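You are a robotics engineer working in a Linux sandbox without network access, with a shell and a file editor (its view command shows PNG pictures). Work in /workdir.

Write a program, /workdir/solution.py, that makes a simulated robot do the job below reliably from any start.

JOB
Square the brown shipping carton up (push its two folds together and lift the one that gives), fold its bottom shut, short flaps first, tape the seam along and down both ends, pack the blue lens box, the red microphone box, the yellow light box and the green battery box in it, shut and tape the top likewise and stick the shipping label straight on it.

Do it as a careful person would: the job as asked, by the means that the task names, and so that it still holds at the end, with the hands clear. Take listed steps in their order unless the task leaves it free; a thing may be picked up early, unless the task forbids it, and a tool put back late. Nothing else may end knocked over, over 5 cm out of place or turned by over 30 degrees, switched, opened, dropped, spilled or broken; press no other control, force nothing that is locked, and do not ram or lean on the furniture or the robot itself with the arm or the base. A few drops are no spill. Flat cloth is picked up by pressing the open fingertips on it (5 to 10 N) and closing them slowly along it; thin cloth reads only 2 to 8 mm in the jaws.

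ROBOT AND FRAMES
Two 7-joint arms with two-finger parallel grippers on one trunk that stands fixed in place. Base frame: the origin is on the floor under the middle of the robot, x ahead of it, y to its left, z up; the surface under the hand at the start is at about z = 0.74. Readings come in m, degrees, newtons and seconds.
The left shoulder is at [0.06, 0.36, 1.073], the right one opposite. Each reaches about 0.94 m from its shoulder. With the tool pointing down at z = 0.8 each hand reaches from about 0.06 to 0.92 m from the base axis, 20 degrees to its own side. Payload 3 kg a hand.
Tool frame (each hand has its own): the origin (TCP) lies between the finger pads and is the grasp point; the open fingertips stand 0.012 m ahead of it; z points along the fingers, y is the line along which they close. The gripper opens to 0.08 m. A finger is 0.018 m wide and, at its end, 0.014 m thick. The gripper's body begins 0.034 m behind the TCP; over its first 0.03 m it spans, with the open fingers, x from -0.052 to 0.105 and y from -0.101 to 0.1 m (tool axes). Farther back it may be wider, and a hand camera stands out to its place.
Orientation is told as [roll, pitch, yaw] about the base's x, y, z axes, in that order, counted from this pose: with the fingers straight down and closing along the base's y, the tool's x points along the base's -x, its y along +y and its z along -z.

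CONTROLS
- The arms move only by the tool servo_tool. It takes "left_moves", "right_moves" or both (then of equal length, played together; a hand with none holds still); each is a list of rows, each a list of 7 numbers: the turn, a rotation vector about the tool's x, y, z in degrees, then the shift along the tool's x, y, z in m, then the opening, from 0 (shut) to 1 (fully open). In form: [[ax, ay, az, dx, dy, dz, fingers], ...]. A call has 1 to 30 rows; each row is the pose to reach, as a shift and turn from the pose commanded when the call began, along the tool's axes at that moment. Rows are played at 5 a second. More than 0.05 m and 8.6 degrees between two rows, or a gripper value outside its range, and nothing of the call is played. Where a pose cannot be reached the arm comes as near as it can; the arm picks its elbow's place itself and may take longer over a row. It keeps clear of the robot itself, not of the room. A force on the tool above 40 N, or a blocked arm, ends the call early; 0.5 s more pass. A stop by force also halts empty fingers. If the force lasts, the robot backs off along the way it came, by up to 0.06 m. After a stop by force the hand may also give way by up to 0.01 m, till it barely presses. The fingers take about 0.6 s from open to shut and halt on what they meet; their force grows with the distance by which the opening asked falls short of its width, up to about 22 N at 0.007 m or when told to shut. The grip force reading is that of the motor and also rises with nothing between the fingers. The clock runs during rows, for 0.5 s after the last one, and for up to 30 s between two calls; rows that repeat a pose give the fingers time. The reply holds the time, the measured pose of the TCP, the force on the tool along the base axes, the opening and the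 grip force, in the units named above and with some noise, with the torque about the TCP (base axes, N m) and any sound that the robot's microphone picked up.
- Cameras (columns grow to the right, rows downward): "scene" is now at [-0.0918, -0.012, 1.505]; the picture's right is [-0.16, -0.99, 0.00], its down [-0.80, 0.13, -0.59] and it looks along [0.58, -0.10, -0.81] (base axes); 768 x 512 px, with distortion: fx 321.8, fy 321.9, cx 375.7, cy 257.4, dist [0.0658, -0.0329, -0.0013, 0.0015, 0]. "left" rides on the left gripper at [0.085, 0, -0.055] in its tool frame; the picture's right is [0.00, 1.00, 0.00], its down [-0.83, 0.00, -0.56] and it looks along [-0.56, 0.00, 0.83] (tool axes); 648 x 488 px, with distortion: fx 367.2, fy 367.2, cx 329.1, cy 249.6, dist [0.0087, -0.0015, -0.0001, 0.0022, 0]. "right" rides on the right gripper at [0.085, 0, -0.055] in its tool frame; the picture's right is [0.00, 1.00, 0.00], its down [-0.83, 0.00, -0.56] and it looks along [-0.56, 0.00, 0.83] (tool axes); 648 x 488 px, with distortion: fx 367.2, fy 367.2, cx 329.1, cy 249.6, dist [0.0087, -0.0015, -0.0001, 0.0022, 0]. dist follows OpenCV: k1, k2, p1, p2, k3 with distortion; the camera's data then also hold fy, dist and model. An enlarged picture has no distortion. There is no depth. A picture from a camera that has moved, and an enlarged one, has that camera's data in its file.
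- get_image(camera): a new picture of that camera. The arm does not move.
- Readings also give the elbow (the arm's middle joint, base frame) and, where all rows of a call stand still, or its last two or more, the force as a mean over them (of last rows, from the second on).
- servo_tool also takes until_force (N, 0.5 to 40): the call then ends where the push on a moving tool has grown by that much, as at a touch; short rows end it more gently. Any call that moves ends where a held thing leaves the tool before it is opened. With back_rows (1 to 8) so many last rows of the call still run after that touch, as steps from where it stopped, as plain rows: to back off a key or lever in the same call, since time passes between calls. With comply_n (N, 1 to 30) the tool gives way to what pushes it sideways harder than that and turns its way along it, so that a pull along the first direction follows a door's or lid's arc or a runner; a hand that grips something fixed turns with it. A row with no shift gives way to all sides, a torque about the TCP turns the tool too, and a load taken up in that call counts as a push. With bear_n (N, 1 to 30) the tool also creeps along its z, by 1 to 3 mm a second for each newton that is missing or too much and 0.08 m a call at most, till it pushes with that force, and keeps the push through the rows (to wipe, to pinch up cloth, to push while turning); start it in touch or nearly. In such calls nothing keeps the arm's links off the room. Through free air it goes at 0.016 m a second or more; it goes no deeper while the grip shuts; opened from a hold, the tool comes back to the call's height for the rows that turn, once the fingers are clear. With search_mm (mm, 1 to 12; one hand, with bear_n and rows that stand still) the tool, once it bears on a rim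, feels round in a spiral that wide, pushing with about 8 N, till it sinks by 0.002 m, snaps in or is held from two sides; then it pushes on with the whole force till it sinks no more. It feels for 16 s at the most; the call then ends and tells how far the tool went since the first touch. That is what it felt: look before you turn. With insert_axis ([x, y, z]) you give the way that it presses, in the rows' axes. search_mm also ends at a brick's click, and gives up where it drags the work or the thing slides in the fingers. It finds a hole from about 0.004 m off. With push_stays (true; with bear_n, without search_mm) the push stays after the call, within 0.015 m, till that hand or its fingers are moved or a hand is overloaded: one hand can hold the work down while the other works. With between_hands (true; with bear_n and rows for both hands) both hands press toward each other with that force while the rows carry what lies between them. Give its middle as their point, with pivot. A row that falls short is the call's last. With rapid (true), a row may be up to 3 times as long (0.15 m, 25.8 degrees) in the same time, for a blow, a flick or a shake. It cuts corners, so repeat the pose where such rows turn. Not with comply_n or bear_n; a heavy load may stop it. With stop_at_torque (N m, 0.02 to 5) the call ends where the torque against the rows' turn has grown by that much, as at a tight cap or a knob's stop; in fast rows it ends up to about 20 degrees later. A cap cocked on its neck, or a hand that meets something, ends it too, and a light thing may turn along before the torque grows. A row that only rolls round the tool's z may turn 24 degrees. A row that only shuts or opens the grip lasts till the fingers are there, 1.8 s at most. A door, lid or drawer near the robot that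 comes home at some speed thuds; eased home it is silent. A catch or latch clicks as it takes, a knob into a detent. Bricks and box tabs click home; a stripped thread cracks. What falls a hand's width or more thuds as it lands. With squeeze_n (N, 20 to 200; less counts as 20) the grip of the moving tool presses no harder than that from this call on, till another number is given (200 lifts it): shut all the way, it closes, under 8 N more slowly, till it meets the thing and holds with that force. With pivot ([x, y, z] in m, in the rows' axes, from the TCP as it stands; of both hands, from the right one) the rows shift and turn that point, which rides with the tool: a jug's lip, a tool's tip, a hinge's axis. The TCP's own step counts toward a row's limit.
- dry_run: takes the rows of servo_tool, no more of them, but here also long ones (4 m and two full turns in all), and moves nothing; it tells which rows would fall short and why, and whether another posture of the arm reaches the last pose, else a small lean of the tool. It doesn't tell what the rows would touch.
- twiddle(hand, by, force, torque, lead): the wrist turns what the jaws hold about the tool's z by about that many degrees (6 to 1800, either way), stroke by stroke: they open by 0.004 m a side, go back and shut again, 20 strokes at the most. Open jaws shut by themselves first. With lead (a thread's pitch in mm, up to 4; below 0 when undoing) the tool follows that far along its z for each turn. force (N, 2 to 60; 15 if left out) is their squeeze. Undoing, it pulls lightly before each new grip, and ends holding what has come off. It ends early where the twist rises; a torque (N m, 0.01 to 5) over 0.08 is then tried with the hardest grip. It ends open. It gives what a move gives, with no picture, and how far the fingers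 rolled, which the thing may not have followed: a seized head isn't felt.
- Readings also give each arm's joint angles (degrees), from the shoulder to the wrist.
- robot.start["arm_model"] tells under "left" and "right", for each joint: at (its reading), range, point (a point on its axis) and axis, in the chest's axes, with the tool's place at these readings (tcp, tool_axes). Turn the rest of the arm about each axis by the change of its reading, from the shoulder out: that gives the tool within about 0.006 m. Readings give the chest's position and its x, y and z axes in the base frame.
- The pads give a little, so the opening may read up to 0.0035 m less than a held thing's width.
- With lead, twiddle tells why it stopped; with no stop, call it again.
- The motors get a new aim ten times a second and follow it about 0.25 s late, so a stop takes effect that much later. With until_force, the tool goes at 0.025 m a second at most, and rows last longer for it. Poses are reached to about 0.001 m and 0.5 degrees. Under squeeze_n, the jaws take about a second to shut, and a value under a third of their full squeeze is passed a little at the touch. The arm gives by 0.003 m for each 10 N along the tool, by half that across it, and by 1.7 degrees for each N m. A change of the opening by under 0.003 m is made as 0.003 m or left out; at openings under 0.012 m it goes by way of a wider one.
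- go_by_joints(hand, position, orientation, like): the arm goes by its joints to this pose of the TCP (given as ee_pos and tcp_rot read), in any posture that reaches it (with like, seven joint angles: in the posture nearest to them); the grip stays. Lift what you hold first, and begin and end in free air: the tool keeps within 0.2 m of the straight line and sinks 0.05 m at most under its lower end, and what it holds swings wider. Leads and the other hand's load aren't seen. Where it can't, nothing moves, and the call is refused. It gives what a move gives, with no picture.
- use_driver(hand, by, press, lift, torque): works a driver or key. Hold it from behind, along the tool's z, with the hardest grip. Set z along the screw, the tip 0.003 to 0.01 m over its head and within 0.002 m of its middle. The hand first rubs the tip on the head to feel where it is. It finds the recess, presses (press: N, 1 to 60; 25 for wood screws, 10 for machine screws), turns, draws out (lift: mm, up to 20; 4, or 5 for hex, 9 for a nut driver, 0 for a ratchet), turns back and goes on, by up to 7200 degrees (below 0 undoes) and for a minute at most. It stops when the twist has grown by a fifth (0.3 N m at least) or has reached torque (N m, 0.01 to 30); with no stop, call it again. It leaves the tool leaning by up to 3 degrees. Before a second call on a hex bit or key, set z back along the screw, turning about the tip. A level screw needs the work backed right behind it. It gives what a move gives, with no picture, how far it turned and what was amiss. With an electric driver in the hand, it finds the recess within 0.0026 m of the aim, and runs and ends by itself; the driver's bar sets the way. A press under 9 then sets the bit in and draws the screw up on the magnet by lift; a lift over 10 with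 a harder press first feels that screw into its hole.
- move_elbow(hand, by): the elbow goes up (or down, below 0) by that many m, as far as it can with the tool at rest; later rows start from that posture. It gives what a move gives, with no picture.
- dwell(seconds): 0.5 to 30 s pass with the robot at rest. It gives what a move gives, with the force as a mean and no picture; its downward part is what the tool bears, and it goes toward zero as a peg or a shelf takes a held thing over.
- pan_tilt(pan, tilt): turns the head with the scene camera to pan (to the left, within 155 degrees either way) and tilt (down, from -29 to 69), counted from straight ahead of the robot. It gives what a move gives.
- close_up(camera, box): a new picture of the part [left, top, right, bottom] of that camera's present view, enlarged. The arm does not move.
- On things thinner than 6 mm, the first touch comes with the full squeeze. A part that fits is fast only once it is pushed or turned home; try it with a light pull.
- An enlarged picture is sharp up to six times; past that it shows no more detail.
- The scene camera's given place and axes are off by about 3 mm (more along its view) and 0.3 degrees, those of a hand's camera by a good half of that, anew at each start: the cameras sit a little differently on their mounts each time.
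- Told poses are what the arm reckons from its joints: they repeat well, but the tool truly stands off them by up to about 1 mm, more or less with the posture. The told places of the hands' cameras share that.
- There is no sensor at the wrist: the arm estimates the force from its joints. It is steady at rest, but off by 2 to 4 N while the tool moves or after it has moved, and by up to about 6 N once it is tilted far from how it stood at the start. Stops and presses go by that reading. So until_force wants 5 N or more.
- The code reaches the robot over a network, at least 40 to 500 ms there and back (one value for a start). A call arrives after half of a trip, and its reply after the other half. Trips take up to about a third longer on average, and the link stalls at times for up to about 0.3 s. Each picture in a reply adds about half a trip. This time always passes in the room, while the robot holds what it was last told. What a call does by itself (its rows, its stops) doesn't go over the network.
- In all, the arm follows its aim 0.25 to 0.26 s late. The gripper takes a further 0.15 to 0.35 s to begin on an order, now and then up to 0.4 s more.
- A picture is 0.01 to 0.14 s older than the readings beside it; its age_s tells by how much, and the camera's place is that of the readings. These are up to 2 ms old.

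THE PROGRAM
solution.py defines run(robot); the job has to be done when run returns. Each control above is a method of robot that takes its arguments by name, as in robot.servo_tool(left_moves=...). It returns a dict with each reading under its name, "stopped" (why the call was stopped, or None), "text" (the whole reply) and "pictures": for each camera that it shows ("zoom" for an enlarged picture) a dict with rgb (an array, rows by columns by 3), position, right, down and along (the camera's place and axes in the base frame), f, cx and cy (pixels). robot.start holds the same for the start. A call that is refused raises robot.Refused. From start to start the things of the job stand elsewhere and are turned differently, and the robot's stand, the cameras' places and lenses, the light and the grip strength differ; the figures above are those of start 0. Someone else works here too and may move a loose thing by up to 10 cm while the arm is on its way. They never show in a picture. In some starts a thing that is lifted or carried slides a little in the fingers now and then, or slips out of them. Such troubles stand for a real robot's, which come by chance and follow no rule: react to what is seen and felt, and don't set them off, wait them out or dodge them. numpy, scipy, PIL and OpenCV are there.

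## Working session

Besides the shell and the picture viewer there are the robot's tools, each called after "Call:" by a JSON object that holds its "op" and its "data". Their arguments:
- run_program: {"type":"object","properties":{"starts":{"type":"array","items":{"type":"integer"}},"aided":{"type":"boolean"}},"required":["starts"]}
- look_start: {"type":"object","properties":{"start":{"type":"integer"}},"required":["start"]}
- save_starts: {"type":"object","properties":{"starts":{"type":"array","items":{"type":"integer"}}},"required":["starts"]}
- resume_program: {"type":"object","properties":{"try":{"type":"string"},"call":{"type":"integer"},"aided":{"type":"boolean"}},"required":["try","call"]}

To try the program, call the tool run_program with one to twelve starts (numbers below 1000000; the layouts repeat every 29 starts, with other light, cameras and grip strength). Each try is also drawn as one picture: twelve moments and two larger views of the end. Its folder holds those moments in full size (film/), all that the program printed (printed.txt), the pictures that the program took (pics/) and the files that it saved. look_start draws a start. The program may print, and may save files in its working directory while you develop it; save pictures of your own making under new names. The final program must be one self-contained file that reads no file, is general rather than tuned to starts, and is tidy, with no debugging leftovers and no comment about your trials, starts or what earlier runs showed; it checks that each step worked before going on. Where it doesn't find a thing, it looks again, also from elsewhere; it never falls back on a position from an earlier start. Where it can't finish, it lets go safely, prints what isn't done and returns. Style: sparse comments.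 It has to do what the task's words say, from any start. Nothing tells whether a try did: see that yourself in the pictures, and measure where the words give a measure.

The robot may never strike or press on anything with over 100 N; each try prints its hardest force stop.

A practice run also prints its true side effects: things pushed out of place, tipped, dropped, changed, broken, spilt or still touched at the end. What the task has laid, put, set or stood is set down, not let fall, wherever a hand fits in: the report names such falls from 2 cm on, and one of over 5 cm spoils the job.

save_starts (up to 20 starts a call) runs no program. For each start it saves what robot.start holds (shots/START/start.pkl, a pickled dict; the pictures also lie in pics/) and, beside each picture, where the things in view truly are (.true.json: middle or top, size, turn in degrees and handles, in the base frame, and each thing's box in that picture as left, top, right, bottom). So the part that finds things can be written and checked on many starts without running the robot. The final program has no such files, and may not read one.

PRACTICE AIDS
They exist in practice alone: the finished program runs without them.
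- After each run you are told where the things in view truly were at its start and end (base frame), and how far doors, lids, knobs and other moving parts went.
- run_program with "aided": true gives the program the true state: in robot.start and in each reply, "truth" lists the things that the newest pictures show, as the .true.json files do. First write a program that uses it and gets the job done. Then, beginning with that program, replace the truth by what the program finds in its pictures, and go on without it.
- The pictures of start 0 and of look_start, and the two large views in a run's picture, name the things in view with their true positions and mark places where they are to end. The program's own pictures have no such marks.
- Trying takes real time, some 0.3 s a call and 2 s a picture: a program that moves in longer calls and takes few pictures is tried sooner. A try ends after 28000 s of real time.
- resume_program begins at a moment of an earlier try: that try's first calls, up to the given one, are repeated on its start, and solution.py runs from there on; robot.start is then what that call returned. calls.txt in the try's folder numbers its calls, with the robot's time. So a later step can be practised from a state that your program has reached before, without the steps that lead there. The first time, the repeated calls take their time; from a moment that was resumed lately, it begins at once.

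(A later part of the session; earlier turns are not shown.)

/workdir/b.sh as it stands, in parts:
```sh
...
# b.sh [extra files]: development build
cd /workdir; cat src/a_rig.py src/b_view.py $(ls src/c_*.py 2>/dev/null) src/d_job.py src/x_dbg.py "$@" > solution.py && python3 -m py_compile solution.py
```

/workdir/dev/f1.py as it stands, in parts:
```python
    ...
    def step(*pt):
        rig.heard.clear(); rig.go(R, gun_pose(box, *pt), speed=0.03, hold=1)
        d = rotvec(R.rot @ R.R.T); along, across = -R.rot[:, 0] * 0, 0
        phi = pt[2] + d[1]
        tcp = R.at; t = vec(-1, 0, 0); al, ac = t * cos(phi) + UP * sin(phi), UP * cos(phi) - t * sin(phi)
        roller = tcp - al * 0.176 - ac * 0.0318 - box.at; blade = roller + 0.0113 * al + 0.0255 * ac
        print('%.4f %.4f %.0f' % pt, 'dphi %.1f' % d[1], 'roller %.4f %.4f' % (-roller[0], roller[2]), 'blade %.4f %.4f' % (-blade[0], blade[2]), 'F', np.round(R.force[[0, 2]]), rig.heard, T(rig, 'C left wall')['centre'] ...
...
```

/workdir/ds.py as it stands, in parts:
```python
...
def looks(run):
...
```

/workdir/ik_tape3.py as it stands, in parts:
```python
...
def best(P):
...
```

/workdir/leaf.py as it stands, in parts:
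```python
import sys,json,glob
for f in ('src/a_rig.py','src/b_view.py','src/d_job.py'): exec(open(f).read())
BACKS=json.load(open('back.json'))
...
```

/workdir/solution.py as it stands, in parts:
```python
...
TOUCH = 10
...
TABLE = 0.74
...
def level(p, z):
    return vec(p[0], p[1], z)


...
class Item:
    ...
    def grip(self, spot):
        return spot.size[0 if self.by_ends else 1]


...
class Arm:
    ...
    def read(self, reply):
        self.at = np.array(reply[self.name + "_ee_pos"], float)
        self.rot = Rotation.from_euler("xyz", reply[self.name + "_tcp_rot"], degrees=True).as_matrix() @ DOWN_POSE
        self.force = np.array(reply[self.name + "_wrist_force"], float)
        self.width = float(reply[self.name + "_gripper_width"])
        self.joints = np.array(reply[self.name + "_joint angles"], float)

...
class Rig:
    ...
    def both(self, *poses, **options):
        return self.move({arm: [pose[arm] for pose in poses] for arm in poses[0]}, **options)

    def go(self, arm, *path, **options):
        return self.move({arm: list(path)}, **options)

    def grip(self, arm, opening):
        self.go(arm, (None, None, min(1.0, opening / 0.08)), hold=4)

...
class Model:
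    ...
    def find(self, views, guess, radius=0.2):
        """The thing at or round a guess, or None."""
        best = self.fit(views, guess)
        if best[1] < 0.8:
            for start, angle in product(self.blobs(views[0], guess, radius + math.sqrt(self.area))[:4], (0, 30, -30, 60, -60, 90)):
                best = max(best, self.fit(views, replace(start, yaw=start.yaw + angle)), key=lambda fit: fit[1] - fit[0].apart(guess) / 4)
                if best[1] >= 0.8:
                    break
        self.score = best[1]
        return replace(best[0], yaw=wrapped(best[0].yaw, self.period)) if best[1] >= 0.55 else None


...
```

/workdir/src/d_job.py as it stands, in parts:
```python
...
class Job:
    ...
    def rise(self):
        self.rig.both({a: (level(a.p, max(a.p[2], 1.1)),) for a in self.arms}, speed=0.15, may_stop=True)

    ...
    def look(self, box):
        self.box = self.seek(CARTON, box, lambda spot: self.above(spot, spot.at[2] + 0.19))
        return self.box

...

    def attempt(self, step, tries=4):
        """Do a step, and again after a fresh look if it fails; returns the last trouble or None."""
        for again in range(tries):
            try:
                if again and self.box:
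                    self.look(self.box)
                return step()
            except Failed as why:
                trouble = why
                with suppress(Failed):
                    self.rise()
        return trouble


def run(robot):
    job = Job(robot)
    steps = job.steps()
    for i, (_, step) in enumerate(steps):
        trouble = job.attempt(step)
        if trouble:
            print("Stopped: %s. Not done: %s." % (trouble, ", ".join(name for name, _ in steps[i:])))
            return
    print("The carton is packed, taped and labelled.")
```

View /tmp/s.png

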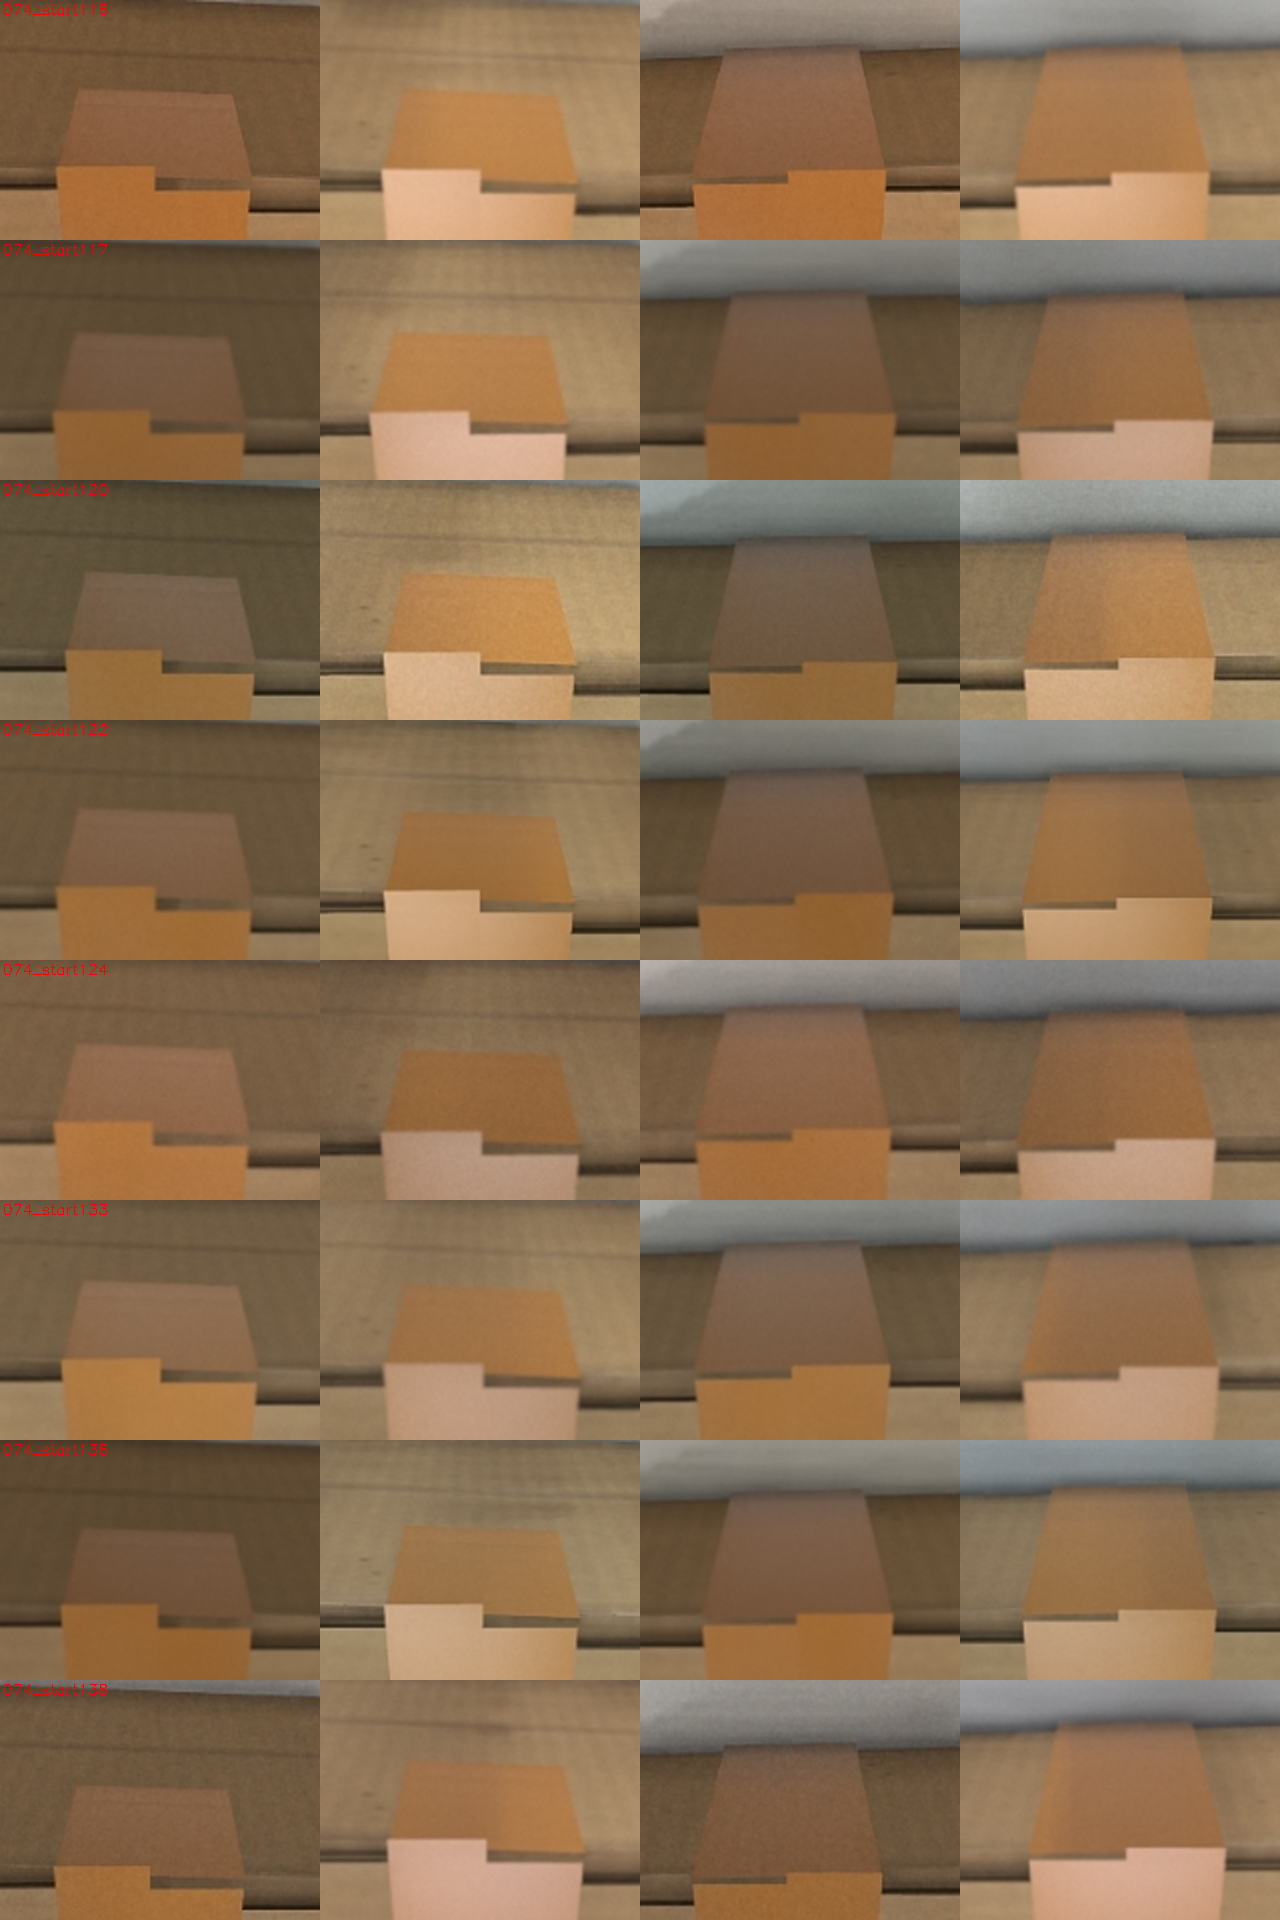

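```bash
cd /workdir && for s in 116 120 136; do echo == $s; grep -v "^   q" runs/074_start$s/log.txt | grep -B4 -A4 "FAILED stopped" | sed 's/ w80//g; s/ R\[[^]]*\] F\[[^]]*\]//; s/\([^0-9]\)0\.\([0-9]\)/\1.\2/g' | cut -c1-170; done
```

```text
== 116
#200 390s pick:972 L[.368,.238,.773] F[-1,1,2] w66 g28 q4!8 g0  btf=-41 fbf=90 ftf=-41 lbf=90 lw=88
#201 391s pack:1101 L[.368,.238,.802] F[1,-1,-2] w58 q4!6  btf=-41 fbf=90 ftf=-41 lbf=90 lw=88
#202 392s pack:1102 L[.368,.238,.806] F[-1,0,-2] w0 q4!6  btf=-41 fbf=90 ftf=-41 lbf=90 lw=88
   > stopped in row 1 (left hand): the held thing left the tool; the commanded pose is now the measured one
   FAILED stopped in row 1 (left hand): the held thing left the tool; the commanded pose is now the measured one
#203 394s rise:664 L[.368,.238,1.1] F[-2,-1,-1] w0  btf=-41 ftf=-41
#204 395s rise:664 L[.368,.238,1.1] F[-2,-2,-1] w0  btf=-41 ftf=-41
#205 397s seek:676 L[.5,.134,1.032] F[-1,2,-2]  bbf=90 btf=-41 ftf=-41 lw=88
#206 399s seek:676 L[.5,.134,1.033] F[-2,-1,-2]  bbf=90 btf=-41 ftf=-41 lw=88
--
#217 413s pick:972 L[.366,.239,.772] F[0,0,-1] w66 g28 q4!7 g0  battery[.366,.238,.758] y-5 t0 btf=-41 fbf=90 ftf=-41 lbf=90 lw=88
#218 414s pack:1101 L[.365,.239,.802] F[-3,0,-4] w66 q4!6  battery[.366,.238,.788] y-5 t0 btf=-41 fbf=90 ftf=-41 lbf=90 lw=88
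#219 415s pack:1102 L[.365,.239,.896] F[0,-1,-3] w37 q4!6  battery[.365,.239,.758] y-6 t0 btf=-41 fbf=90 ftf=-41 lw=88
   > stopped in row 4 (left hand): the held thing left the tool; the commanded pose is now the measured one
   FAILED stopped in row 4 (left hand): the held thing left the tool; the commanded pose is now the measured one
#220 417s rise:664 L[.365,.239,1.1] F[0,0,-1] w0  btf=-41 ftf=-41
#221 418s rise:664 L[.365,.239,1.1] F[0,-1,-3] w0  btf=-41 ftf=-41
#222 420s seek:676 L[.506,.13,1.033] F[-1,0,-3]  bbf=90 btf=-41 ftf=-41 lw=88
#223 422s seek:676 L[.506,.13,1.033] F[-2,0,0]  bbf=90 btf=-41 ftf=-41 lw=88
== 120
#177 375s pick:972 L[.49,.289,.776] F[-1,1,1] w44 g38 g0  btf=-42 fbf=90 ftf=-42 lbf=90 rbf=90
#178 376s pack:1101 L[.489,.29,.806] F[-1,0,-1] w44  btf=-42 fbf=90 ftf=-42 lbf=90 microphone[.49,.29,.79] y-2 t0 rbf=90
#179 378s pack:1102 L[.49,.289,.943] F[0,-1,0] w19  btf=-42 fbf=90 ftf=-42 microphone[.493,.277,.76] y-4 t0
   > stopped in row 5 (left hand): the held thing left the tool; the commanded pose is now the measured one
   FAILED stopped in row 5 (left hand): the held thing left the tool; the commanded pose is now the measured one
#180 380s rise:664 L[.489,.289,1.101] F[-1,-1,0] w0  btf=-42 ftf=-42
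#181 381s rise:664 L[.489,.289,1.1] F[-1,-1,0] w0  btf=-42 ftf=-42
#182 385s seek:676 L[.468,.193,1.033] F[-1,-1,-1]  btf=-42 ftf=-42 lw=88
#183 386s seek:676 L[.468,.193,1.033] F[0,0,-1]  btf=-42 ftf=-42 lw=88
== 136
#186 390s pick:972 L[.433,.284,.774] F[3,2,0] w52 g22 g0  btf=-42 fbf=90 ftf=-41 lw=88
#187 392s pack:1101 L[.432,.284,.804] F[2,0,-1] w52  btf=-42 fbf=90 ftf=-41 light[.434,.284,.789] y1 t0 lw=88
#188 394s pack:1102 L[.432,.284,.934] F[2,1,0] w0  btf=-42 ftf=-41 light[.441,.286,.759] y-2 t0
   > stopped in row 5 (left hand): the held thing left the tool; the commanded pose is now the measured one
   FAILED stopped in row 5 (left hand): the held thing left the tool; the commanded pose is now the measured one
#189 396s rise:664 L[.433,.284,1.1] F[2,1,-1] w0  btf=-42 ftf=-41
#190 397s rise:664 L[.432,.284,1.1] F[2,1,-1] w0  btf=-42 ftf=-41
#191 400s seek:676 L[.53,.096,1.032] F[1,0,0]  btf=-42 ftf=-41 lw=88
#192 402s seek:676 L[.529,.095,1.032] F[2,-1,1]  btf=-42 ftf=-41 lw=88
```

```bash
cd /workdir && python3 - <<'E'
import json,glob,numpy as np
for f in sorted(glob.glob('runs/0[5-7]*/looks.jsonl')):
    seen={}
    for i,l in enumerate(open(f)):
        d=json.loads(l)
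        if d['true'] is None: continue
        k=d['kind']; t=np.array(d['true']['at'][:2]); g=np.array(d['guess']['at'][:2])
        if k in seen and np.linalg.norm(t-g)>.025: print(f[5:-12],i,k,(t-g).round(3),round(d['score'],2))
        seen[k]=1
E
ls runs | awk -F_ '{print $1}' | uniq -c | tail -22 | tr -s ' \n' ' '
```

```text
056_start91 10 carton [-0.041  0.003] 0.49
056_start91 11 carton [-0.041  0.003] 0.35
056_start91 12 carton [-0.041  0.003] 0.49
056_start91 13 carton [-0.041  0.003] 0.36
056_start91 14 carton [-0.041  0.003] 0.51
056_start91 15 carton [-0.041  0.003] 0.35
056_start91 16 carton [-0.041  0.003] 0.51
056_start91 17 flat carton [ 0.023 -0.059] 0.3
056_start91 18 flat carton [ 0.023 -0.059] 0.56
056_start91 19 flat carton [-0.134 -0.04 ] 0.39
056_start91 20 flat carton [-0.134 -0.04 ] 0.51
056_start91 21 flat carton [-0.134 -0.04 ] 0.42
056_start91 22 flat carton [-0.134 -0.04 ] 0.56
056_start91 23 flat carton [-0.128 -0.041] 0.4
056_start91 24 flat carton [-0.128 -0.041] 0.55
056_start91 25 flat carton [ 0.023 -0.059] 0.29
056_start91 26 flat carton [ 0.023 -0.059] 0.57
056_start91 27 flat carton [-0.134 -0.04 ] 0.38
056_start91 28 flat carton [-0.134 -0.04 ] 0.5
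056_start91 29 flat carton [-0.134 -0.04 ] 0.42
056_start91 30 flat carton [-0.134 -0.04 ] 0.52
056_start91 31 flat carton [-0.134 -0.04 ] 0.42
056_start91 32 flat carton [-0.134 -0.04 ] 0.5
056_start95 31 tape gun [ 0.014 -0.028] 0.78
056_start96 25 green battery box [0.021 0.049] 0.67
061_start102 34 carton [0.03 0.01] 0.98
061_start102 39 carton [0.039 0.014] 0.97
061_start103 21 red microphone box [0.015 0.084] 0.17
061_start103 22 red microphone box [0.015 0.084] 0.74
061_start111 21 red microphone box [-0.009  0.029] 0.87
061_start111 29 carton [0.017 0.04 ] 0.94
064_start109 2 flat carton [-0.044  0.049] 0.99
064_start109 3 tape gun [-0.046 -0.007] 0.9
074_start116 31 green battery box [0.062 0.012] 0.68
074_start120 2 flat carton [-0.084 -0.001] 1.0
074_start120 3 tape gun [-0.04   0.002] 0.96
074_start136 2 flat carton [-0.041 -0.094] 0.99
074_start136 3 tape gun [-0.065 -0.006] 0.99
 1 053 1 054 1 055 6 056 1 057 1 058 1 059 1 060 8 061 1 062 1 063 5 064 1 065 1 066 1 067 1 068 1 069 1 070 1 071 1 072 1 073 8 074 
```

```bash
cd /workdir && cp -r src src_074 && python3 - <<'E'
p='src/d_job.py'; s=open(p).read()
old=s[s.index('    def attempt(self, step'):s.index('def run(robot):')]
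new='''    def let_go(self):
        """Set down what a hand still holds, and lift both hands clear."""
        for arm in self.arms:
            if arm.g == 0 and arm.width > 0.01:
                self.rig.go(arm, (level(arm.p, TABLE),), speed=0.025, until_force=TOUCH, may_stop=True)
                self.rig.grip(arm, arm.width + 0.012)
        self.rise()
        self.rig.both({a: (None, None, 1.0) for a in self.arms}, hold=2)

    def attempt(self, step, tries=4):
        """Do a step, and again after a fresh look if it fails; returns the last trouble or None."""
        for again in range(tries):
            try:
                if again and self.box:
                    self.look(self.box)
                return step()
            except (Failed, self.rig.robot.Refused) as why:
                trouble = why
                with suppress(Failed):
                    self.let_go()
        return trouble


'''
s=s.replace(old,new); open(p,'w').write(s)
E
cat > final.sh <<'E'
#!/bin/bash
# final.sh: the tidy build
cd /workdir; python3 - <<'P'
parts=[open('src/%s.py'%n).read().strip('\n') for n in ('a_rig','b_view','d_job')]
s='\n\n\n'.join(parts)+'\n'
s=s.replace('        self.score = best[1]\n','')
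open('solution.py','w').write(s)
P
python3 -m py_compile solution.py; python3 -m pyflakes solution.py 2>&1 | head; wc -l solution.py
E
chmod +x final.sh; ./final.sh; grep -n '#' solution.py; awk 'length>150' solution.py | wc -l; grep -n "open(\|truth\|print(" solution.py
```

```text
python3.13: No module named pyflakes
1222 solution.py
22:HIGH_RIM = TABLE + FLAP + WALL + 0.001  # upside down, standing on its top flaps
25:GUN_ROLLER = (0.171, -0.0318)  # ahead of and beside the grasp point
154:# The hand fits only along the carton's middle, so the first box is tipped toward one end
155:# and the last two are laid on the second.
329:# Hue, its tolerance (degrees) and strength, in the plane of log(red/green) and log(green/blue).
331:# Where the dark pad of an open finger meets its light shell, in the axes of the hand's camera.
658:    # Looking
736:    # Squaring up
832:    # Folding
917:    # Carrying
967:    # Taping
1057:        # The handle gives in the jaws, so the roller bears on this wall only while it is pushed in and a little down.
1073:        # The roller keeps wide of the edge, where it would wedge.
1084:    # Packing
1127:    # Labelling
4
1220:            print("Stopped: %s. Not done: %s." % (trouble, ", ".join(name for name, _ in steps[i:])))
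1222:    print("The carton is packed, taped and labelled.")
```

```bash
cd /workdir && python3 - <<'E'
import ast,re,collections
s=open('solution.py').read(); t=ast.parse(s)
words=collections.Counter(re.findall(r'[A-Za-z_]\w*',s))
names=set()
for n in ast.walk(t):
    if isinstance(n,(ast.FunctionDef,ast.ClassDef)): names.add(n.name)
    if isinstance(n,ast.Name) and isinstance(n.ctx,ast.Store): names.add(n.id)
    if isinstance(n,ast.alias): names.add((n.asname or n.name))
    if isinstance(n,ast.Attribute) and isinstance(n.ctx,ast.Store): names.add(n.attr)
print([n for n in names if words[n]<2])
for f in ast.walk(t):
    if isinstance(f,ast.FunctionDef):
        st={n.id for n in ast.walk(f) if isinstance(n,ast.Name) and isinstance(n.ctx,ast.Store)}|{a.arg for a in f.args.args}
        ld={n.id for n in ast.walk(f) if isinstance(n,ast.Name) and isinstance(n.ctx,ast.Load)}
        u=st-ld-{'_','self'}
        if u: print(f.name,u)
E
```

```text
['run']
```

Call:
{"op": "run_program", "data": {"starts": [301,302,303,304,305,306,307,308,309,310,311,312]}}

```text
start 301: the program ran to its end; ended at 640 s after 321 calls; force stops 0; side effects: none; picture: runs/075_start301/film.png
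truly, at the start (base frame, m): brown shipping carton middle [0.458, 0.138, 0.742], turned -101.0 degrees; blue lens box middle [0.566, 0.414, 0.766], turned -87.0 degrees; brown shipping carton inside top [0.414, 0.146, 0.823], turned -101.0 degrees; red microphone box middle [0.539, 0.326, 0.76], turned -3.0 degrees; yellow light box middle [0.433, 0.418, 0.759], turned 2.0 degrees; green battery box middle [0.415, 0.328, 0.758], turned -6.0 degrees; shipping label middle [0.548, -0.37, 0.825], turned -91.0 degrees; brown shipping carton back top flap middle [0.518, -0.036, 0.751], turned to 0.0 degrees (shut 90.0, open 0.0); brown shipping carton front top flap middle [0.548, 0.121, 0.742], turned to 0.0 degrees (shut 90.0, open 0.0); brown shipping carton left top flap middle [0.55, 0.151, 0.748], turned to 0.0 degrees (shut 90.0, open 0.0); carton leaflet middle [0.864, 0.076, 0.873], turned -92.0 degrees; brown shipping carton back wall middle [0.428, -0.019, 0.751], turned to 178.0 degrees (shut 90.0, open 0.0); brown shipping carton left wall middle [0.464, 0.168, 0.748], turned to 2.0 degrees (shut 90.0, open 0.0); shallow goods tray middle [0.487, 0.373, 0.747], turned -91.0 degrees; red tape gun middle [0.489, -0.245, 0.779], turned -1.0 degrees; brown shipping carton back bottom flap middle [0.338, -0.002, 0.751], turned to 0.0 degrees (shut 90.0, open 0.0)
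truly, at the end (base frame, m): brown shipping carton middle [0.539, 0.126, 0.792], turned 0.0 degrees; blue lens box middle [0.467, 0.054, 0.769], turned 177.0 degrees; brown shipping carton inside top [0.539, 0.044, 0.748], turned 0.0 degrees; red microphone box middle [0.545, 0.042, 0.759], turned -89.0 degrees; yellow light box middle [0.543, 0.074, 0.79], turned -89.0 degrees; green battery box middle [0.542, 0.005, 0.789], turned 1.0 degrees; shipping label middle [0.515, 0.004, 0.846], turned -90.0 degrees; brown shipping carton front top flap middle [0.539, 0.085, 0.843], turned to 90.2 degrees (shut 90.0, open 0.0); brown shipping carton back top flap middle [0.542, 0.003, 0.843], turned to 90.1 degrees (shut 90.0, open 0.0); brown shipping carton back wall middle [0.542, -0.038, 0.792], turned to 91.2 degrees (shut 90.0, open 0.0); red tape gun middle [0.493, -0.247, 0.779], turned 0.0 degrees; brown shipping carton right top flap middle [0.612, 0.043, 0.839], turned to 89.9 degrees (shut 90.0, open 0.0); brown shipping carton left top flap middle [0.47, 0.045, 0.839], turned to 89.9 degrees (shut 90.0, open 0.0); brown shipping carton right wall middle [0.653, 0.044, 0.792], turned to 88.8 degrees (shut 90.0, open 0.0); shallow goods tray middle [0.487, 0.373, 0.747], turned -91.0 degrees; brown shipping carton left wall middle [0.429, 0.044, 0.792], turned to 88.8 degrees (shut 90.0, open 0.0)
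truly, parts that move: brown shipping carton back top flap turns from 90 (shut) to 0 (open) degrees: 0 at the start, -83.1 to 90.3 on the way, 90.1 at the end; brown shipping carton front top flap turns from 90 (shut) to 0 (open) degrees: 0 at the start, -83.4 to 90.3 on the way, 90.2 at the end; brown shipping carton left top flap turns from 90 (shut) to 0 (open) degrees: 0 at the start, 0 to 112.6 on the way, 89.9 at the end; brown shipping carton back wall turns from 90 (shut) to 0 (open) degrees: 178 at the start, 45 to 178 on the way, 91.2 at the end; brown shipping carton left wall turns from 90 (shut) to 0 (open) degrees: 2 at the start, 2 to 135 on the way, 88.8 at the end; brown shipping carton back bottom flap turns from 90 (shut) to 0 (open) degrees: 0 at the start, 0 to 90.4 on the way, 90 at the end; brown shipping carton left bottom flap turns from 90 (shut) to 0 (open) degrees: 0 at the start, 0 to 172 on the way, 89.7 at the end; brown shipping carton right top flap turns from 90 (shut) to 0 (open) degrees: -0 at the start, -0 to 110 on the way, 89.9 at the end
The carton is packed, taped and labelled.

start 302: the program ran to its end; ended at 631 s after 326 calls; force stops 0; side effects: none; picture: runs/075_start302/film.png
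truly, at the start (base frame, m): brown shipping carton middle [0.502, 0.12, 0.742], turned -91.0 degrees; blue lens box middle [0.609, 0.436, 0.766], turned -86.0 degrees; brown shipping carton inside top [0.458, 0.121, 0.823], turned -91.0 degrees; red microphone box middle [0.582, 0.348, 0.76], turned -2.0 degrees; yellow light box middle [0.476, 0.439, 0.759], turned 3.0 degrees; green battery box middle [0.458, 0.349, 0.758], turned -5.0 degrees; shipping label middle [0.594, -0.348, 0.825], turned -90.0 degrees; shallow goods tray middle [0.531, 0.395, 0.747], turned -90.0 degrees; brown shipping carton back bottom flap middle [0.408, -0.038, 0.751], turned to 0.0 degrees (shut 90.0, open 0.0); brown shipping carton back wall middle [0.499, -0.04, 0.751], turned to 178.0 degrees (shut 90.0, open 0.0); brown shipping carton left bottom flap middle [0.416, 0.152, 0.748], turned to 0.0 degrees (shut 90.0, open 0.0); brown shipping carton left wall middle [0.503, 0.15, 0.748], turned to 2.0 degrees (shut 90.0, open 0.0); brown shipping carton front bottom flap middle [0.411, 0.122, 0.742], turned to 0.0 degrees (shut 90.0, open 0.0); brown shipping carton back top flap middle [0.591, -0.042, 0.751], turned to 0.0 degrees (shut 90.0, open 0.0); red tape gun middle [0.535, -0.223, 0.779], turned 0.0 degrees; brown shipping carton left top flap middle [0.59, 0.148, 0.748], turned to 0.0 degrees (shut 90.0, open 0.0)
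truly, at the end (base frame, m): brown shipping carton middle [0.528, 0.13, 0.792], turned 0.0 degrees; blue lens box middle [0.455, 0.058, 0.769], turned 177.0 degrees; brown shipping carton inside top [0.527, 0.048, 0.748], turned 0.0 degrees; red microphone box middle [0.533, 0.046, 0.759], turned -90.0 degrees; yellow light box middle [0.531, 0.076, 0.79], turned -90.0 degrees; green battery box middle [0.529, 0.01, 0.789], turned 1.0 degrees; shipping label middle [0.503, 0.008, 0.845], turned -90.0 degrees; brown shipping carton front top flap middle [0.528, 0.089, 0.843], turned to 90.1 degrees (shut 90.0, open 0.0); brown shipping carton back top flap middle [0.53, 0.007, 0.843], turned to 90.1 degrees (shut 90.0, open 0.0); brown shipping carton back wall middle [0.53, -0.034, 0.792], turned to 91.2 degrees (shut 90.0, open 0.0); red tape gun middle [0.539, -0.225, 0.779], turned 0.0 degrees; brown shipping carton right top flap middle [0.6, 0.047, 0.839], turned to 89.8 degrees (shut 90.0, open 0.0); brown shipping carton left top flap middle [0.458, 0.049, 0.839], turned to 89.8 degrees (shut 90.0, open 0.0); packing tool board middle [0.535, -0.285, 0.745], turned -90.0 degrees; brown shipping carton right wall middle [0.641, 0.047, 0.792], turned to 88.8 degrees (shut 90.0, open 0.0); brown shipping carton left wall middle [0.417, 0.048, 0.792], turned to 88.8 degrees (shut 90.0, open 0.0)
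truly, parts that move: brown shipping carton back bottom flap turns from 90 (shut) to 0 (open) degrees: 0 at the start, -1.5 to 90.4 on the way, 90 at the end; brown shipping carton back wall turns from 90 (shut) to 0 (open) degrees: 178 at the start, 45 to 178 on the way, 91.2 at the end; brown shipping carton left bottom flap turns from 90 (shut) to 0 (open) degrees: 0 at the start, 0 to 172 on the way, 89.7 at the end; brown shipping carton left wall turns from 90 (shut) to 0 (open) degrees: 2 at the start, 2 to 135 on the way, 88.8 at the end; brown shipping carton front bottom flap turns from 90 (shut) to 0 (open) degrees: 0 at the start, -1.5 to 90.4 on the way, 90 at the end; brown shipping carton back top flap turns from 90 (shut) to 0 (open) degrees: 0 at the start, -84 to 90.3 on the way, 90.1 at the end; brown shipping carton left top flap turns from 90 (shut) to 0 (open) degrees: 0 at the start, 0 to 111.6 on the way, 89.8 at the end; brown shipping carton front top flap turns from 90 (shut) to 0 (open) degrees: 0 at the start, -82.6 to 90.2 on the way, 90.1 at the end
The carton is packed, taped and labelled.

start 303: the program ran to its end; ended at 626 s after 316 calls; force stops 0; side effects: none; picture: runs/075_start303/film.png
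truly, at the start (base frame, m): brown shipping carton middle [0.639, 0.053, 0.742], turned -81.0 degrees; blue lens box middle [0.716, 0.364, 0.766], turned -86.0 degrees; brown shipping carton inside top [0.595, 0.047, 0.823], turned -81.0 degrees; red microphone box middle [0.689, 0.276, 0.76], turned -2.0 degrees; yellow light box middle [0.583, 0.367, 0.759], turned 3.0 degrees; green battery box middle [0.565, 0.277, 0.758], turned -5.0 degrees; shipping label middle [0.702, -0.42, 0.825], turned -90.0 degrees; brown shipping carton back bottom flap middle [0.573, -0.118, 0.751], turned to 0.0 degrees (shut 90.0, open 0.0); brown shipping carton front bottom flap middle [0.549, 0.04, 0.742], turned to 0.0 degrees (shut 90.0, open 0.0); brown shipping carton left bottom flap middle [0.548, 0.07, 0.748], turned to 0.0 degrees (shut 90.0, open 0.0); shallow goods tray middle [0.638, 0.323, 0.747], turned -90.0 degrees; brown shipping carton back wall middle [0.663, -0.105, 0.751], turned to 178.0 degrees (shut 90.0, open 0.0); brown shipping carton left wall middle [0.635, 0.083, 0.748], turned to 2.0 degrees (shut 90.0, open 0.0); red tape gun middle [0.642, -0.295, 0.779], turned 0.0 degrees; brown shipping carton back top flap middle [0.753, -0.091, 0.751], turned to 0.0 degrees (shut 90.0, open 0.0); brown shipping carton front top flap middle [0.73, 0.067, 0.742], turned to 0.0 degrees (shut 90.0, open 0.0)
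truly, at the end (base frame, m): brown shipping carton middle [0.55, 0.122, 0.792], turned 0.0 degrees; blue lens box middle [0.478, 0.054, 0.769], turned -4.0 degrees; brown shipping carton inside top [0.55, 0.041, 0.748], turned 0.0 degrees; red microphone box middle [0.556, 0.038, 0.759], turned -90.0 degrees; yellow light box middle [0.553, 0.071, 0.79], turned -90.0 degrees; green battery box middle [0.552, 0.002, 0.789], turned 0.0 degrees; shipping label middle [0.524, 0.002, 0.845], turned -91.0 degrees; brown shipping carton back top flap middle [0.553, -0.001, 0.843], turned to 90.1 degrees (shut 90.0, open 0.0); brown shipping carton front top flap middle [0.55, 0.082, 0.843], turned to 90.2 degrees (shut 90.0, open 0.0); brown shipping carton back wall middle [0.553, -0.041, 0.792], turned to 91.2 degrees (shut 90.0, open 0.0); brown shipping carton right top flap middle [0.623, 0.04, 0.839], turned to 89.9 degrees (shut 90.0, open 0.0); brown shipping carton left top flap middle [0.48, 0.041, 0.839], turned to 89.9 degrees (shut 90.0, open 0.0); red tape gun middle [0.644, -0.296, 0.779], turned -1.0 degrees; shallow goods tray middle [0.638, 0.323, 0.747], turned -90.0 degrees; brown shipping carton right wall middle [0.664, 0.041, 0.792], turned to 88.8 degrees (shut 90.0, open 0.0); brown shipping carton left wall middle [0.44, 0.04, 0.792], turned to 88.8 degrees (shut 90.0, open 0.0)
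truly, parts that move: brown shipping carton back bottom flap turns from 90 (shut) to 0 (open) degrees: 0 at the start, -1.5 to 90.4 on the way, 90 at the end; brown shipping carton front bottom flap turns from 90 (shut) to 0 (open) degrees: 0 at the start, -1.5 to 90.4 on the way, 90 at the end; brown shipping carton left bottom flap turns from 90 (shut) to 0 (open) degrees: 0 at the start, 0 to 172 on the way, 89.7 at the end; brown shipping carton back wall turns from 90 (shut) to 0 (open) degrees: 178 at the start, 45 to 178 on the way, 91.2 at the end; brown shipping carton left wall turns from 90 (shut) to 0 (open) degrees: 2 at the start, 2 to 135 on the way, 88.8 at the end; brown shipping carton back top flap turns from 90 (shut) to 0 (open) degrees: 0 at the start, -83.2 to 90.3 on the way, 90.1 at the end; brown shipping carton front top flap turns from 90 (shut) to 0 (open) degrees: 0 at the start, -83.2 to 90.3 on the way, 90.2 at the end; brown shipping carton right wall turns from 90 (shut) to 0 (open) degrees: 2 at the start, 2 to 135 on the way, 88.8 at the end
The carton is packed, taped and labelled.

start 304: the program ran to its end; ended at 773 s after 325 calls; force stops 0; side effects: none; picture: runs/075_start304/film.png
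truly, at the start (base frame, m): brown shipping carton middle [0.447, 0.134, 0.742], turned -88.0 degrees; blue lens box middle [0.508, 0.437, 0.766], turned -86.0 degrees; brown shipping carton inside top [0.402, 0.132, 0.823], turned -88.0 degrees; red microphone box middle [0.482, 0.349, 0.76], turned -2.0 degrees; yellow light box middle [0.375, 0.439, 0.759], turned 3.0 degrees; green battery box middle [0.358, 0.349, 0.758], turned -5.0 degrees; shipping label middle [0.5, -0.347, 0.825], turned -90.0 degrees; shallow goods tray middle [0.43, 0.395, 0.747], turned -90.0 degrees; brown shipping carton back top flap middle [0.545, -0.022, 0.751], turned to 0.0 degrees (shut 90.0, open 0.0); carton leaflet middle [0.813, 0.099, 0.873], turned -90.0 degrees; brown shipping carton back wall middle [0.454, -0.026, 0.751], turned to 178.0 degrees (shut 90.0, open 0.0); brown shipping carton left bottom flap middle [0.358, 0.16, 0.748], turned to 0.0 degrees (shut 90.0, open 0.0); brown shipping carton front top flap middle [0.538, 0.138, 0.742], turned to 0.0 degrees (shut 90.0, open 0.0); brown shipping carton left wall middle [0.446, 0.164, 0.748], turned to 2.0 degrees (shut 90.0, open 0.0); brown shipping carton left top flap middle [0.533, 0.168, 0.748], turned to 0.0 degrees (shut 90.0, open 0.0); brown shipping carton front bottom flap middle [0.356, 0.13, 0.742], turned to 0.0 degrees (shut 90.0, open 0.0)
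truly, at the end (base frame, m): brown shipping carton middle [0.483, 0.144, 0.792], turned -1.0 degrees; blue lens box middle [0.41, 0.074, 0.769], turned 177.0 degrees; brown shipping carton inside top [0.482, 0.062, 0.748], turned -1.0 degrees; red microphone box middle [0.488, 0.06, 0.759], turned -90.0 degrees; yellow light box middle [0.486, 0.092, 0.79], turned -90.0 degrees; green battery box middle [0.483, 0.023, 0.789], turned 0.0 degrees; shipping label middle [0.457, 0.023, 0.845], turned -90.0 degrees; brown shipping carton back top flap middle [0.485, 0.021, 0.843], turned to 90.1 degrees (shut 90.0, open 0.0); brown shipping carton front top flap middle [0.483, 0.103, 0.843], turned to 90.2 degrees (shut 90.0, open 0.0); brown shipping carton back wall middle [0.484, -0.02, 0.792], turned to 91.3 degrees (shut 90.0, open 0.0); red tape gun middle [0.444, -0.223, 0.779], turned 0.0 degrees; brown shipping carton right top flap middle [0.555, 0.06, 0.839], turned to 89.9 degrees (shut 90.0, open 0.0); brown shipping carton left top flap middle [0.412, 0.064, 0.839], turned to 89.9 degrees (shut 90.0, open 0.0); brown shipping carton right wall middle [0.595, 0.06, 0.792], turned to 88.7 degrees (shut 90.0, open 0.0); brown shipping carton left wall middle [0.372, 0.064, 0.792], turned to 88.7 degrees (shut 90.0, open 0.0); brown shipping carton back bottom flap middle [0.485, 0.021, 0.742], turned to 90.0 degrees (shut 90.0, open 0.0)
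truly, parts that move: brown shipping carton back top flap turns from 90 (shut) to 0 (open) degrees: 0 at the start, -83.6 to 90.3 on the way, 90.1 at the end; brown shipping carton back wall turns from 90 (shut) to 0 (open) degrees: 178 at the start, 45 to 178 on the way, 91.3 at the end; brown shipping carton left bottom flap turns from 90 (shut) to 0 (open) degrees: 0 at the start, 0 to 172 on the way, 89.7 at the end; brown shipping carton front top flap turns from 90 (shut) to 0 (open) degrees: 0 at the start, -83.4 to 90.3 on the way, 90.2 at the end; brown shipping carton left wall turns from 90 (shut) to 0 (open) degrees: 2 at the start, 2 to 135 on the way, 88.7 at the end; brown shipping carton left top flap turns from 90 (shut) to 0 (open) degrees: 0 at the start, 0 to 112.6 on the way, 89.9 at the end; brown shipping carton front bottom flap turns from 90 (shut) to 0 (open) degrees: 0 at the start, 0 to 90.4 on the way, 90 at the end; brown shipping carton right top flap turns from 90 (shut) to 0 (open) degrees: -0 at the start, -0 to 109.6 on the way, 89.9 at the end
The carton is packed, taped and labelled.

start 305: the program ran to its end; ended at 638 s after 324 calls; force stops 0; side effects: none; picture: runs/075_start305/film.png
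truly, at the start (base frame, m): brown shipping carton middle [0.511, 0.067, 0.742], turned -102.0 degrees; blue lens box middle [0.563, 0.374, 0.766], turned -86.0 degrees; brown shipping carton inside top [0.467, 0.076, 0.823], turned -102.0 degrees; red microphone box middle [0.537, 0.286, 0.76], turned -2.0 degrees; yellow light box middle [0.43, 0.375, 0.759], turned 3.0 degrees; green battery box middle [0.413, 0.285, 0.758], turned -5.0 degrees; shipping label middle [0.561, -0.41, 0.825], turned -90.0 degrees; brown shipping carton back top flap middle [0.569, -0.108, 0.751], turned to 0.0 degrees (shut 90.0, open 0.0); shallow goods tray middle [0.485, 0.331, 0.747], turned -90.0 degrees; brown shipping carton back wall middle [0.479, -0.09, 0.751], turned to 178.0 degrees (shut 90.0, open 0.0); red tape gun middle [0.5, -0.286, 0.779], turned 0.0 degrees; brown shipping carton front top flap middle [0.601, 0.049, 0.742], turned to 0.0 degrees (shut 90.0, open 0.0); brown shipping carton back bottom flap middle [0.39, -0.072, 0.751], turned to 0.0 degrees (shut 90.0, open 0.0); brown shipping carton left top flap middle [0.603, 0.079, 0.748], turned to 0.0 degrees (shut 90.0, open 0.0); brown shipping carton left wall middle [0.517, 0.096, 0.748], turned to 2.0 degrees (shut 90.0, open 0.0); packing tool board middle [0.501, -0.348, 0.745], turned -90.0 degrees
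truly, at the end (base frame, m): brown shipping carton middle [0.509, 0.138, 0.792], turned 0.0 degrees; blue lens box middle [0.438, 0.069, 0.769], turned 178.0 degrees; brown shipping carton inside top [0.508, 0.056, 0.748], turned 0.0 degrees; red microphone box middle [0.515, 0.056, 0.759], turned -90.0 degrees; yellow light box middle [0.513, 0.087, 0.79], turned -90.0 degrees; green battery box middle [0.511, 0.017, 0.789], turned 0.0 degrees; shipping label middle [0.485, 0.017, 0.845], turned -90.0 degrees; brown shipping carton back top flap middle [0.512, 0.015, 0.843], turned to 90.1 degrees (shut 90.0, open 0.0); brown shipping carton front top flap middle [0.509, 0.097, 0.843], turned to 90.2 degrees (shut 90.0, open 0.0); brown shipping carton back wall middle [0.512, -0.026, 0.792], turned to 91.3 degrees (shut 90.0, open 0.0); brown shipping carton right top flap middle [0.581, 0.055, 0.839], turned to 89.9 degrees (shut 90.0, open 0.0); brown shipping carton left top flap middle [0.439, 0.057, 0.839], turned to 89.9 degrees (shut 90.0, open 0.0); red tape gun middle [0.503, -0.285, 0.779], turned 0.0 degrees; shallow goods tray middle [0.485, 0.331, 0.747], turned -90.0 degrees; brown shipping carton right wall middle [0.622, 0.055, 0.792], turned to 88.7 degrees (shut 90.0, open 0.0); brown shipping carton back bottom flap middle [0.512, 0.015, 0.742], turned to 90.0 degrees (shut 90.0, open 0.0)
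truly, parts that move: brown shipping carton back top flap turns from 90 (shut) to 0 (open) degrees: 0 at the start, -83.1 to 90.3 on the way, 90.1 at the end; brown shipping carton back wall turns from 90 (shut) to 0 (open) degrees: 178 at the start, 45 to 178 on the way, 91.3 at the end; brown shipping carton front top flap turns from 90 (shut) to 0 (open) degrees: 0 at the start, -83.8 to 90.3 on the way, 90.2 at the end; brown shipping carton back bottom flap turns from 90 (shut) to 0 (open) degrees: 0 at the start, 0 to 90.3 on the way, 90 at the end; brown shipping carton left top flap turns from 90 (shut) to 0 (open) degrees: 0 at the start, 0 to 111.4 on the way, 89.9 at the end; brown shipping carton left wall turns from 90 (shut) to 0 (open) degrees: 2 at the start, 2 to 135 on the way, 88.7 at the end; brown shipping carton right wall turns from 90 (shut) to 0 (open) degrees: 2 at the start, 2 to 135 on the way, 88.7 at the end; brown shipping carton left bottom flap turns from 90 (shut) to 0 (open) degrees: 0 at the start, 0 to 172 on the way, 89.7 at the end
The carton is packed, taped and labelled.

start 306: the program ran to its end; ended at 721 s after 315 calls; force stops 0; side effects: none; picture: runs/075_start306/film.png
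truly, at the start (base frame, m): brown shipping carton middle [0.552, 0.038, 0.742], turned -83.0 degrees; blue lens box middle [0.657, 0.324, 0.766], turned -91.0 degrees; brown shipping carton inside top [0.508, 0.032, 0.823], turned -83.0 degrees; red microphone box middle [0.624, 0.238, 0.76], turned -7.0 degrees; yellow light box middle [0.525, 0.337, 0.759], turned -2.0 degrees; green battery box middle [0.5, 0.249, 0.758], turned -10.0 degrees; shipping label middle [0.583, -0.457, 0.825], turned -95.0 degrees; shallow goods tray middle [0.576, 0.289, 0.747], turned -95.0 degrees; brown shipping carton back wall middle [0.573, -0.121, 0.751], turned to 178.0 degrees (shut 90.0, open 0.0); red tape gun middle [0.533, -0.328, 0.779], turned -5.0 degrees; brown shipping carton back bottom flap middle [0.482, -0.133, 0.751], turned to 0.0 degrees (shut 90.0, open 0.0); brown shipping carton back top flap middle [0.663, -0.109, 0.751], turned to 0.0 degrees (shut 90.0, open 0.0); brown shipping carton left bottom flap middle [0.462, 0.056, 0.748], turned to 0.0 degrees (shut 90.0, open 0.0); brown shipping carton left wall middle [0.548, 0.068, 0.748], turned to 2.0 degrees (shut 90.0, open 0.0); packing tool board middle [0.528, -0.39, 0.745], turned -95.0 degrees; brown shipping carton front bottom flap middle [0.462, 0.026, 0.742], turned to 0.0 degrees (shut 90.0, open 0.0)
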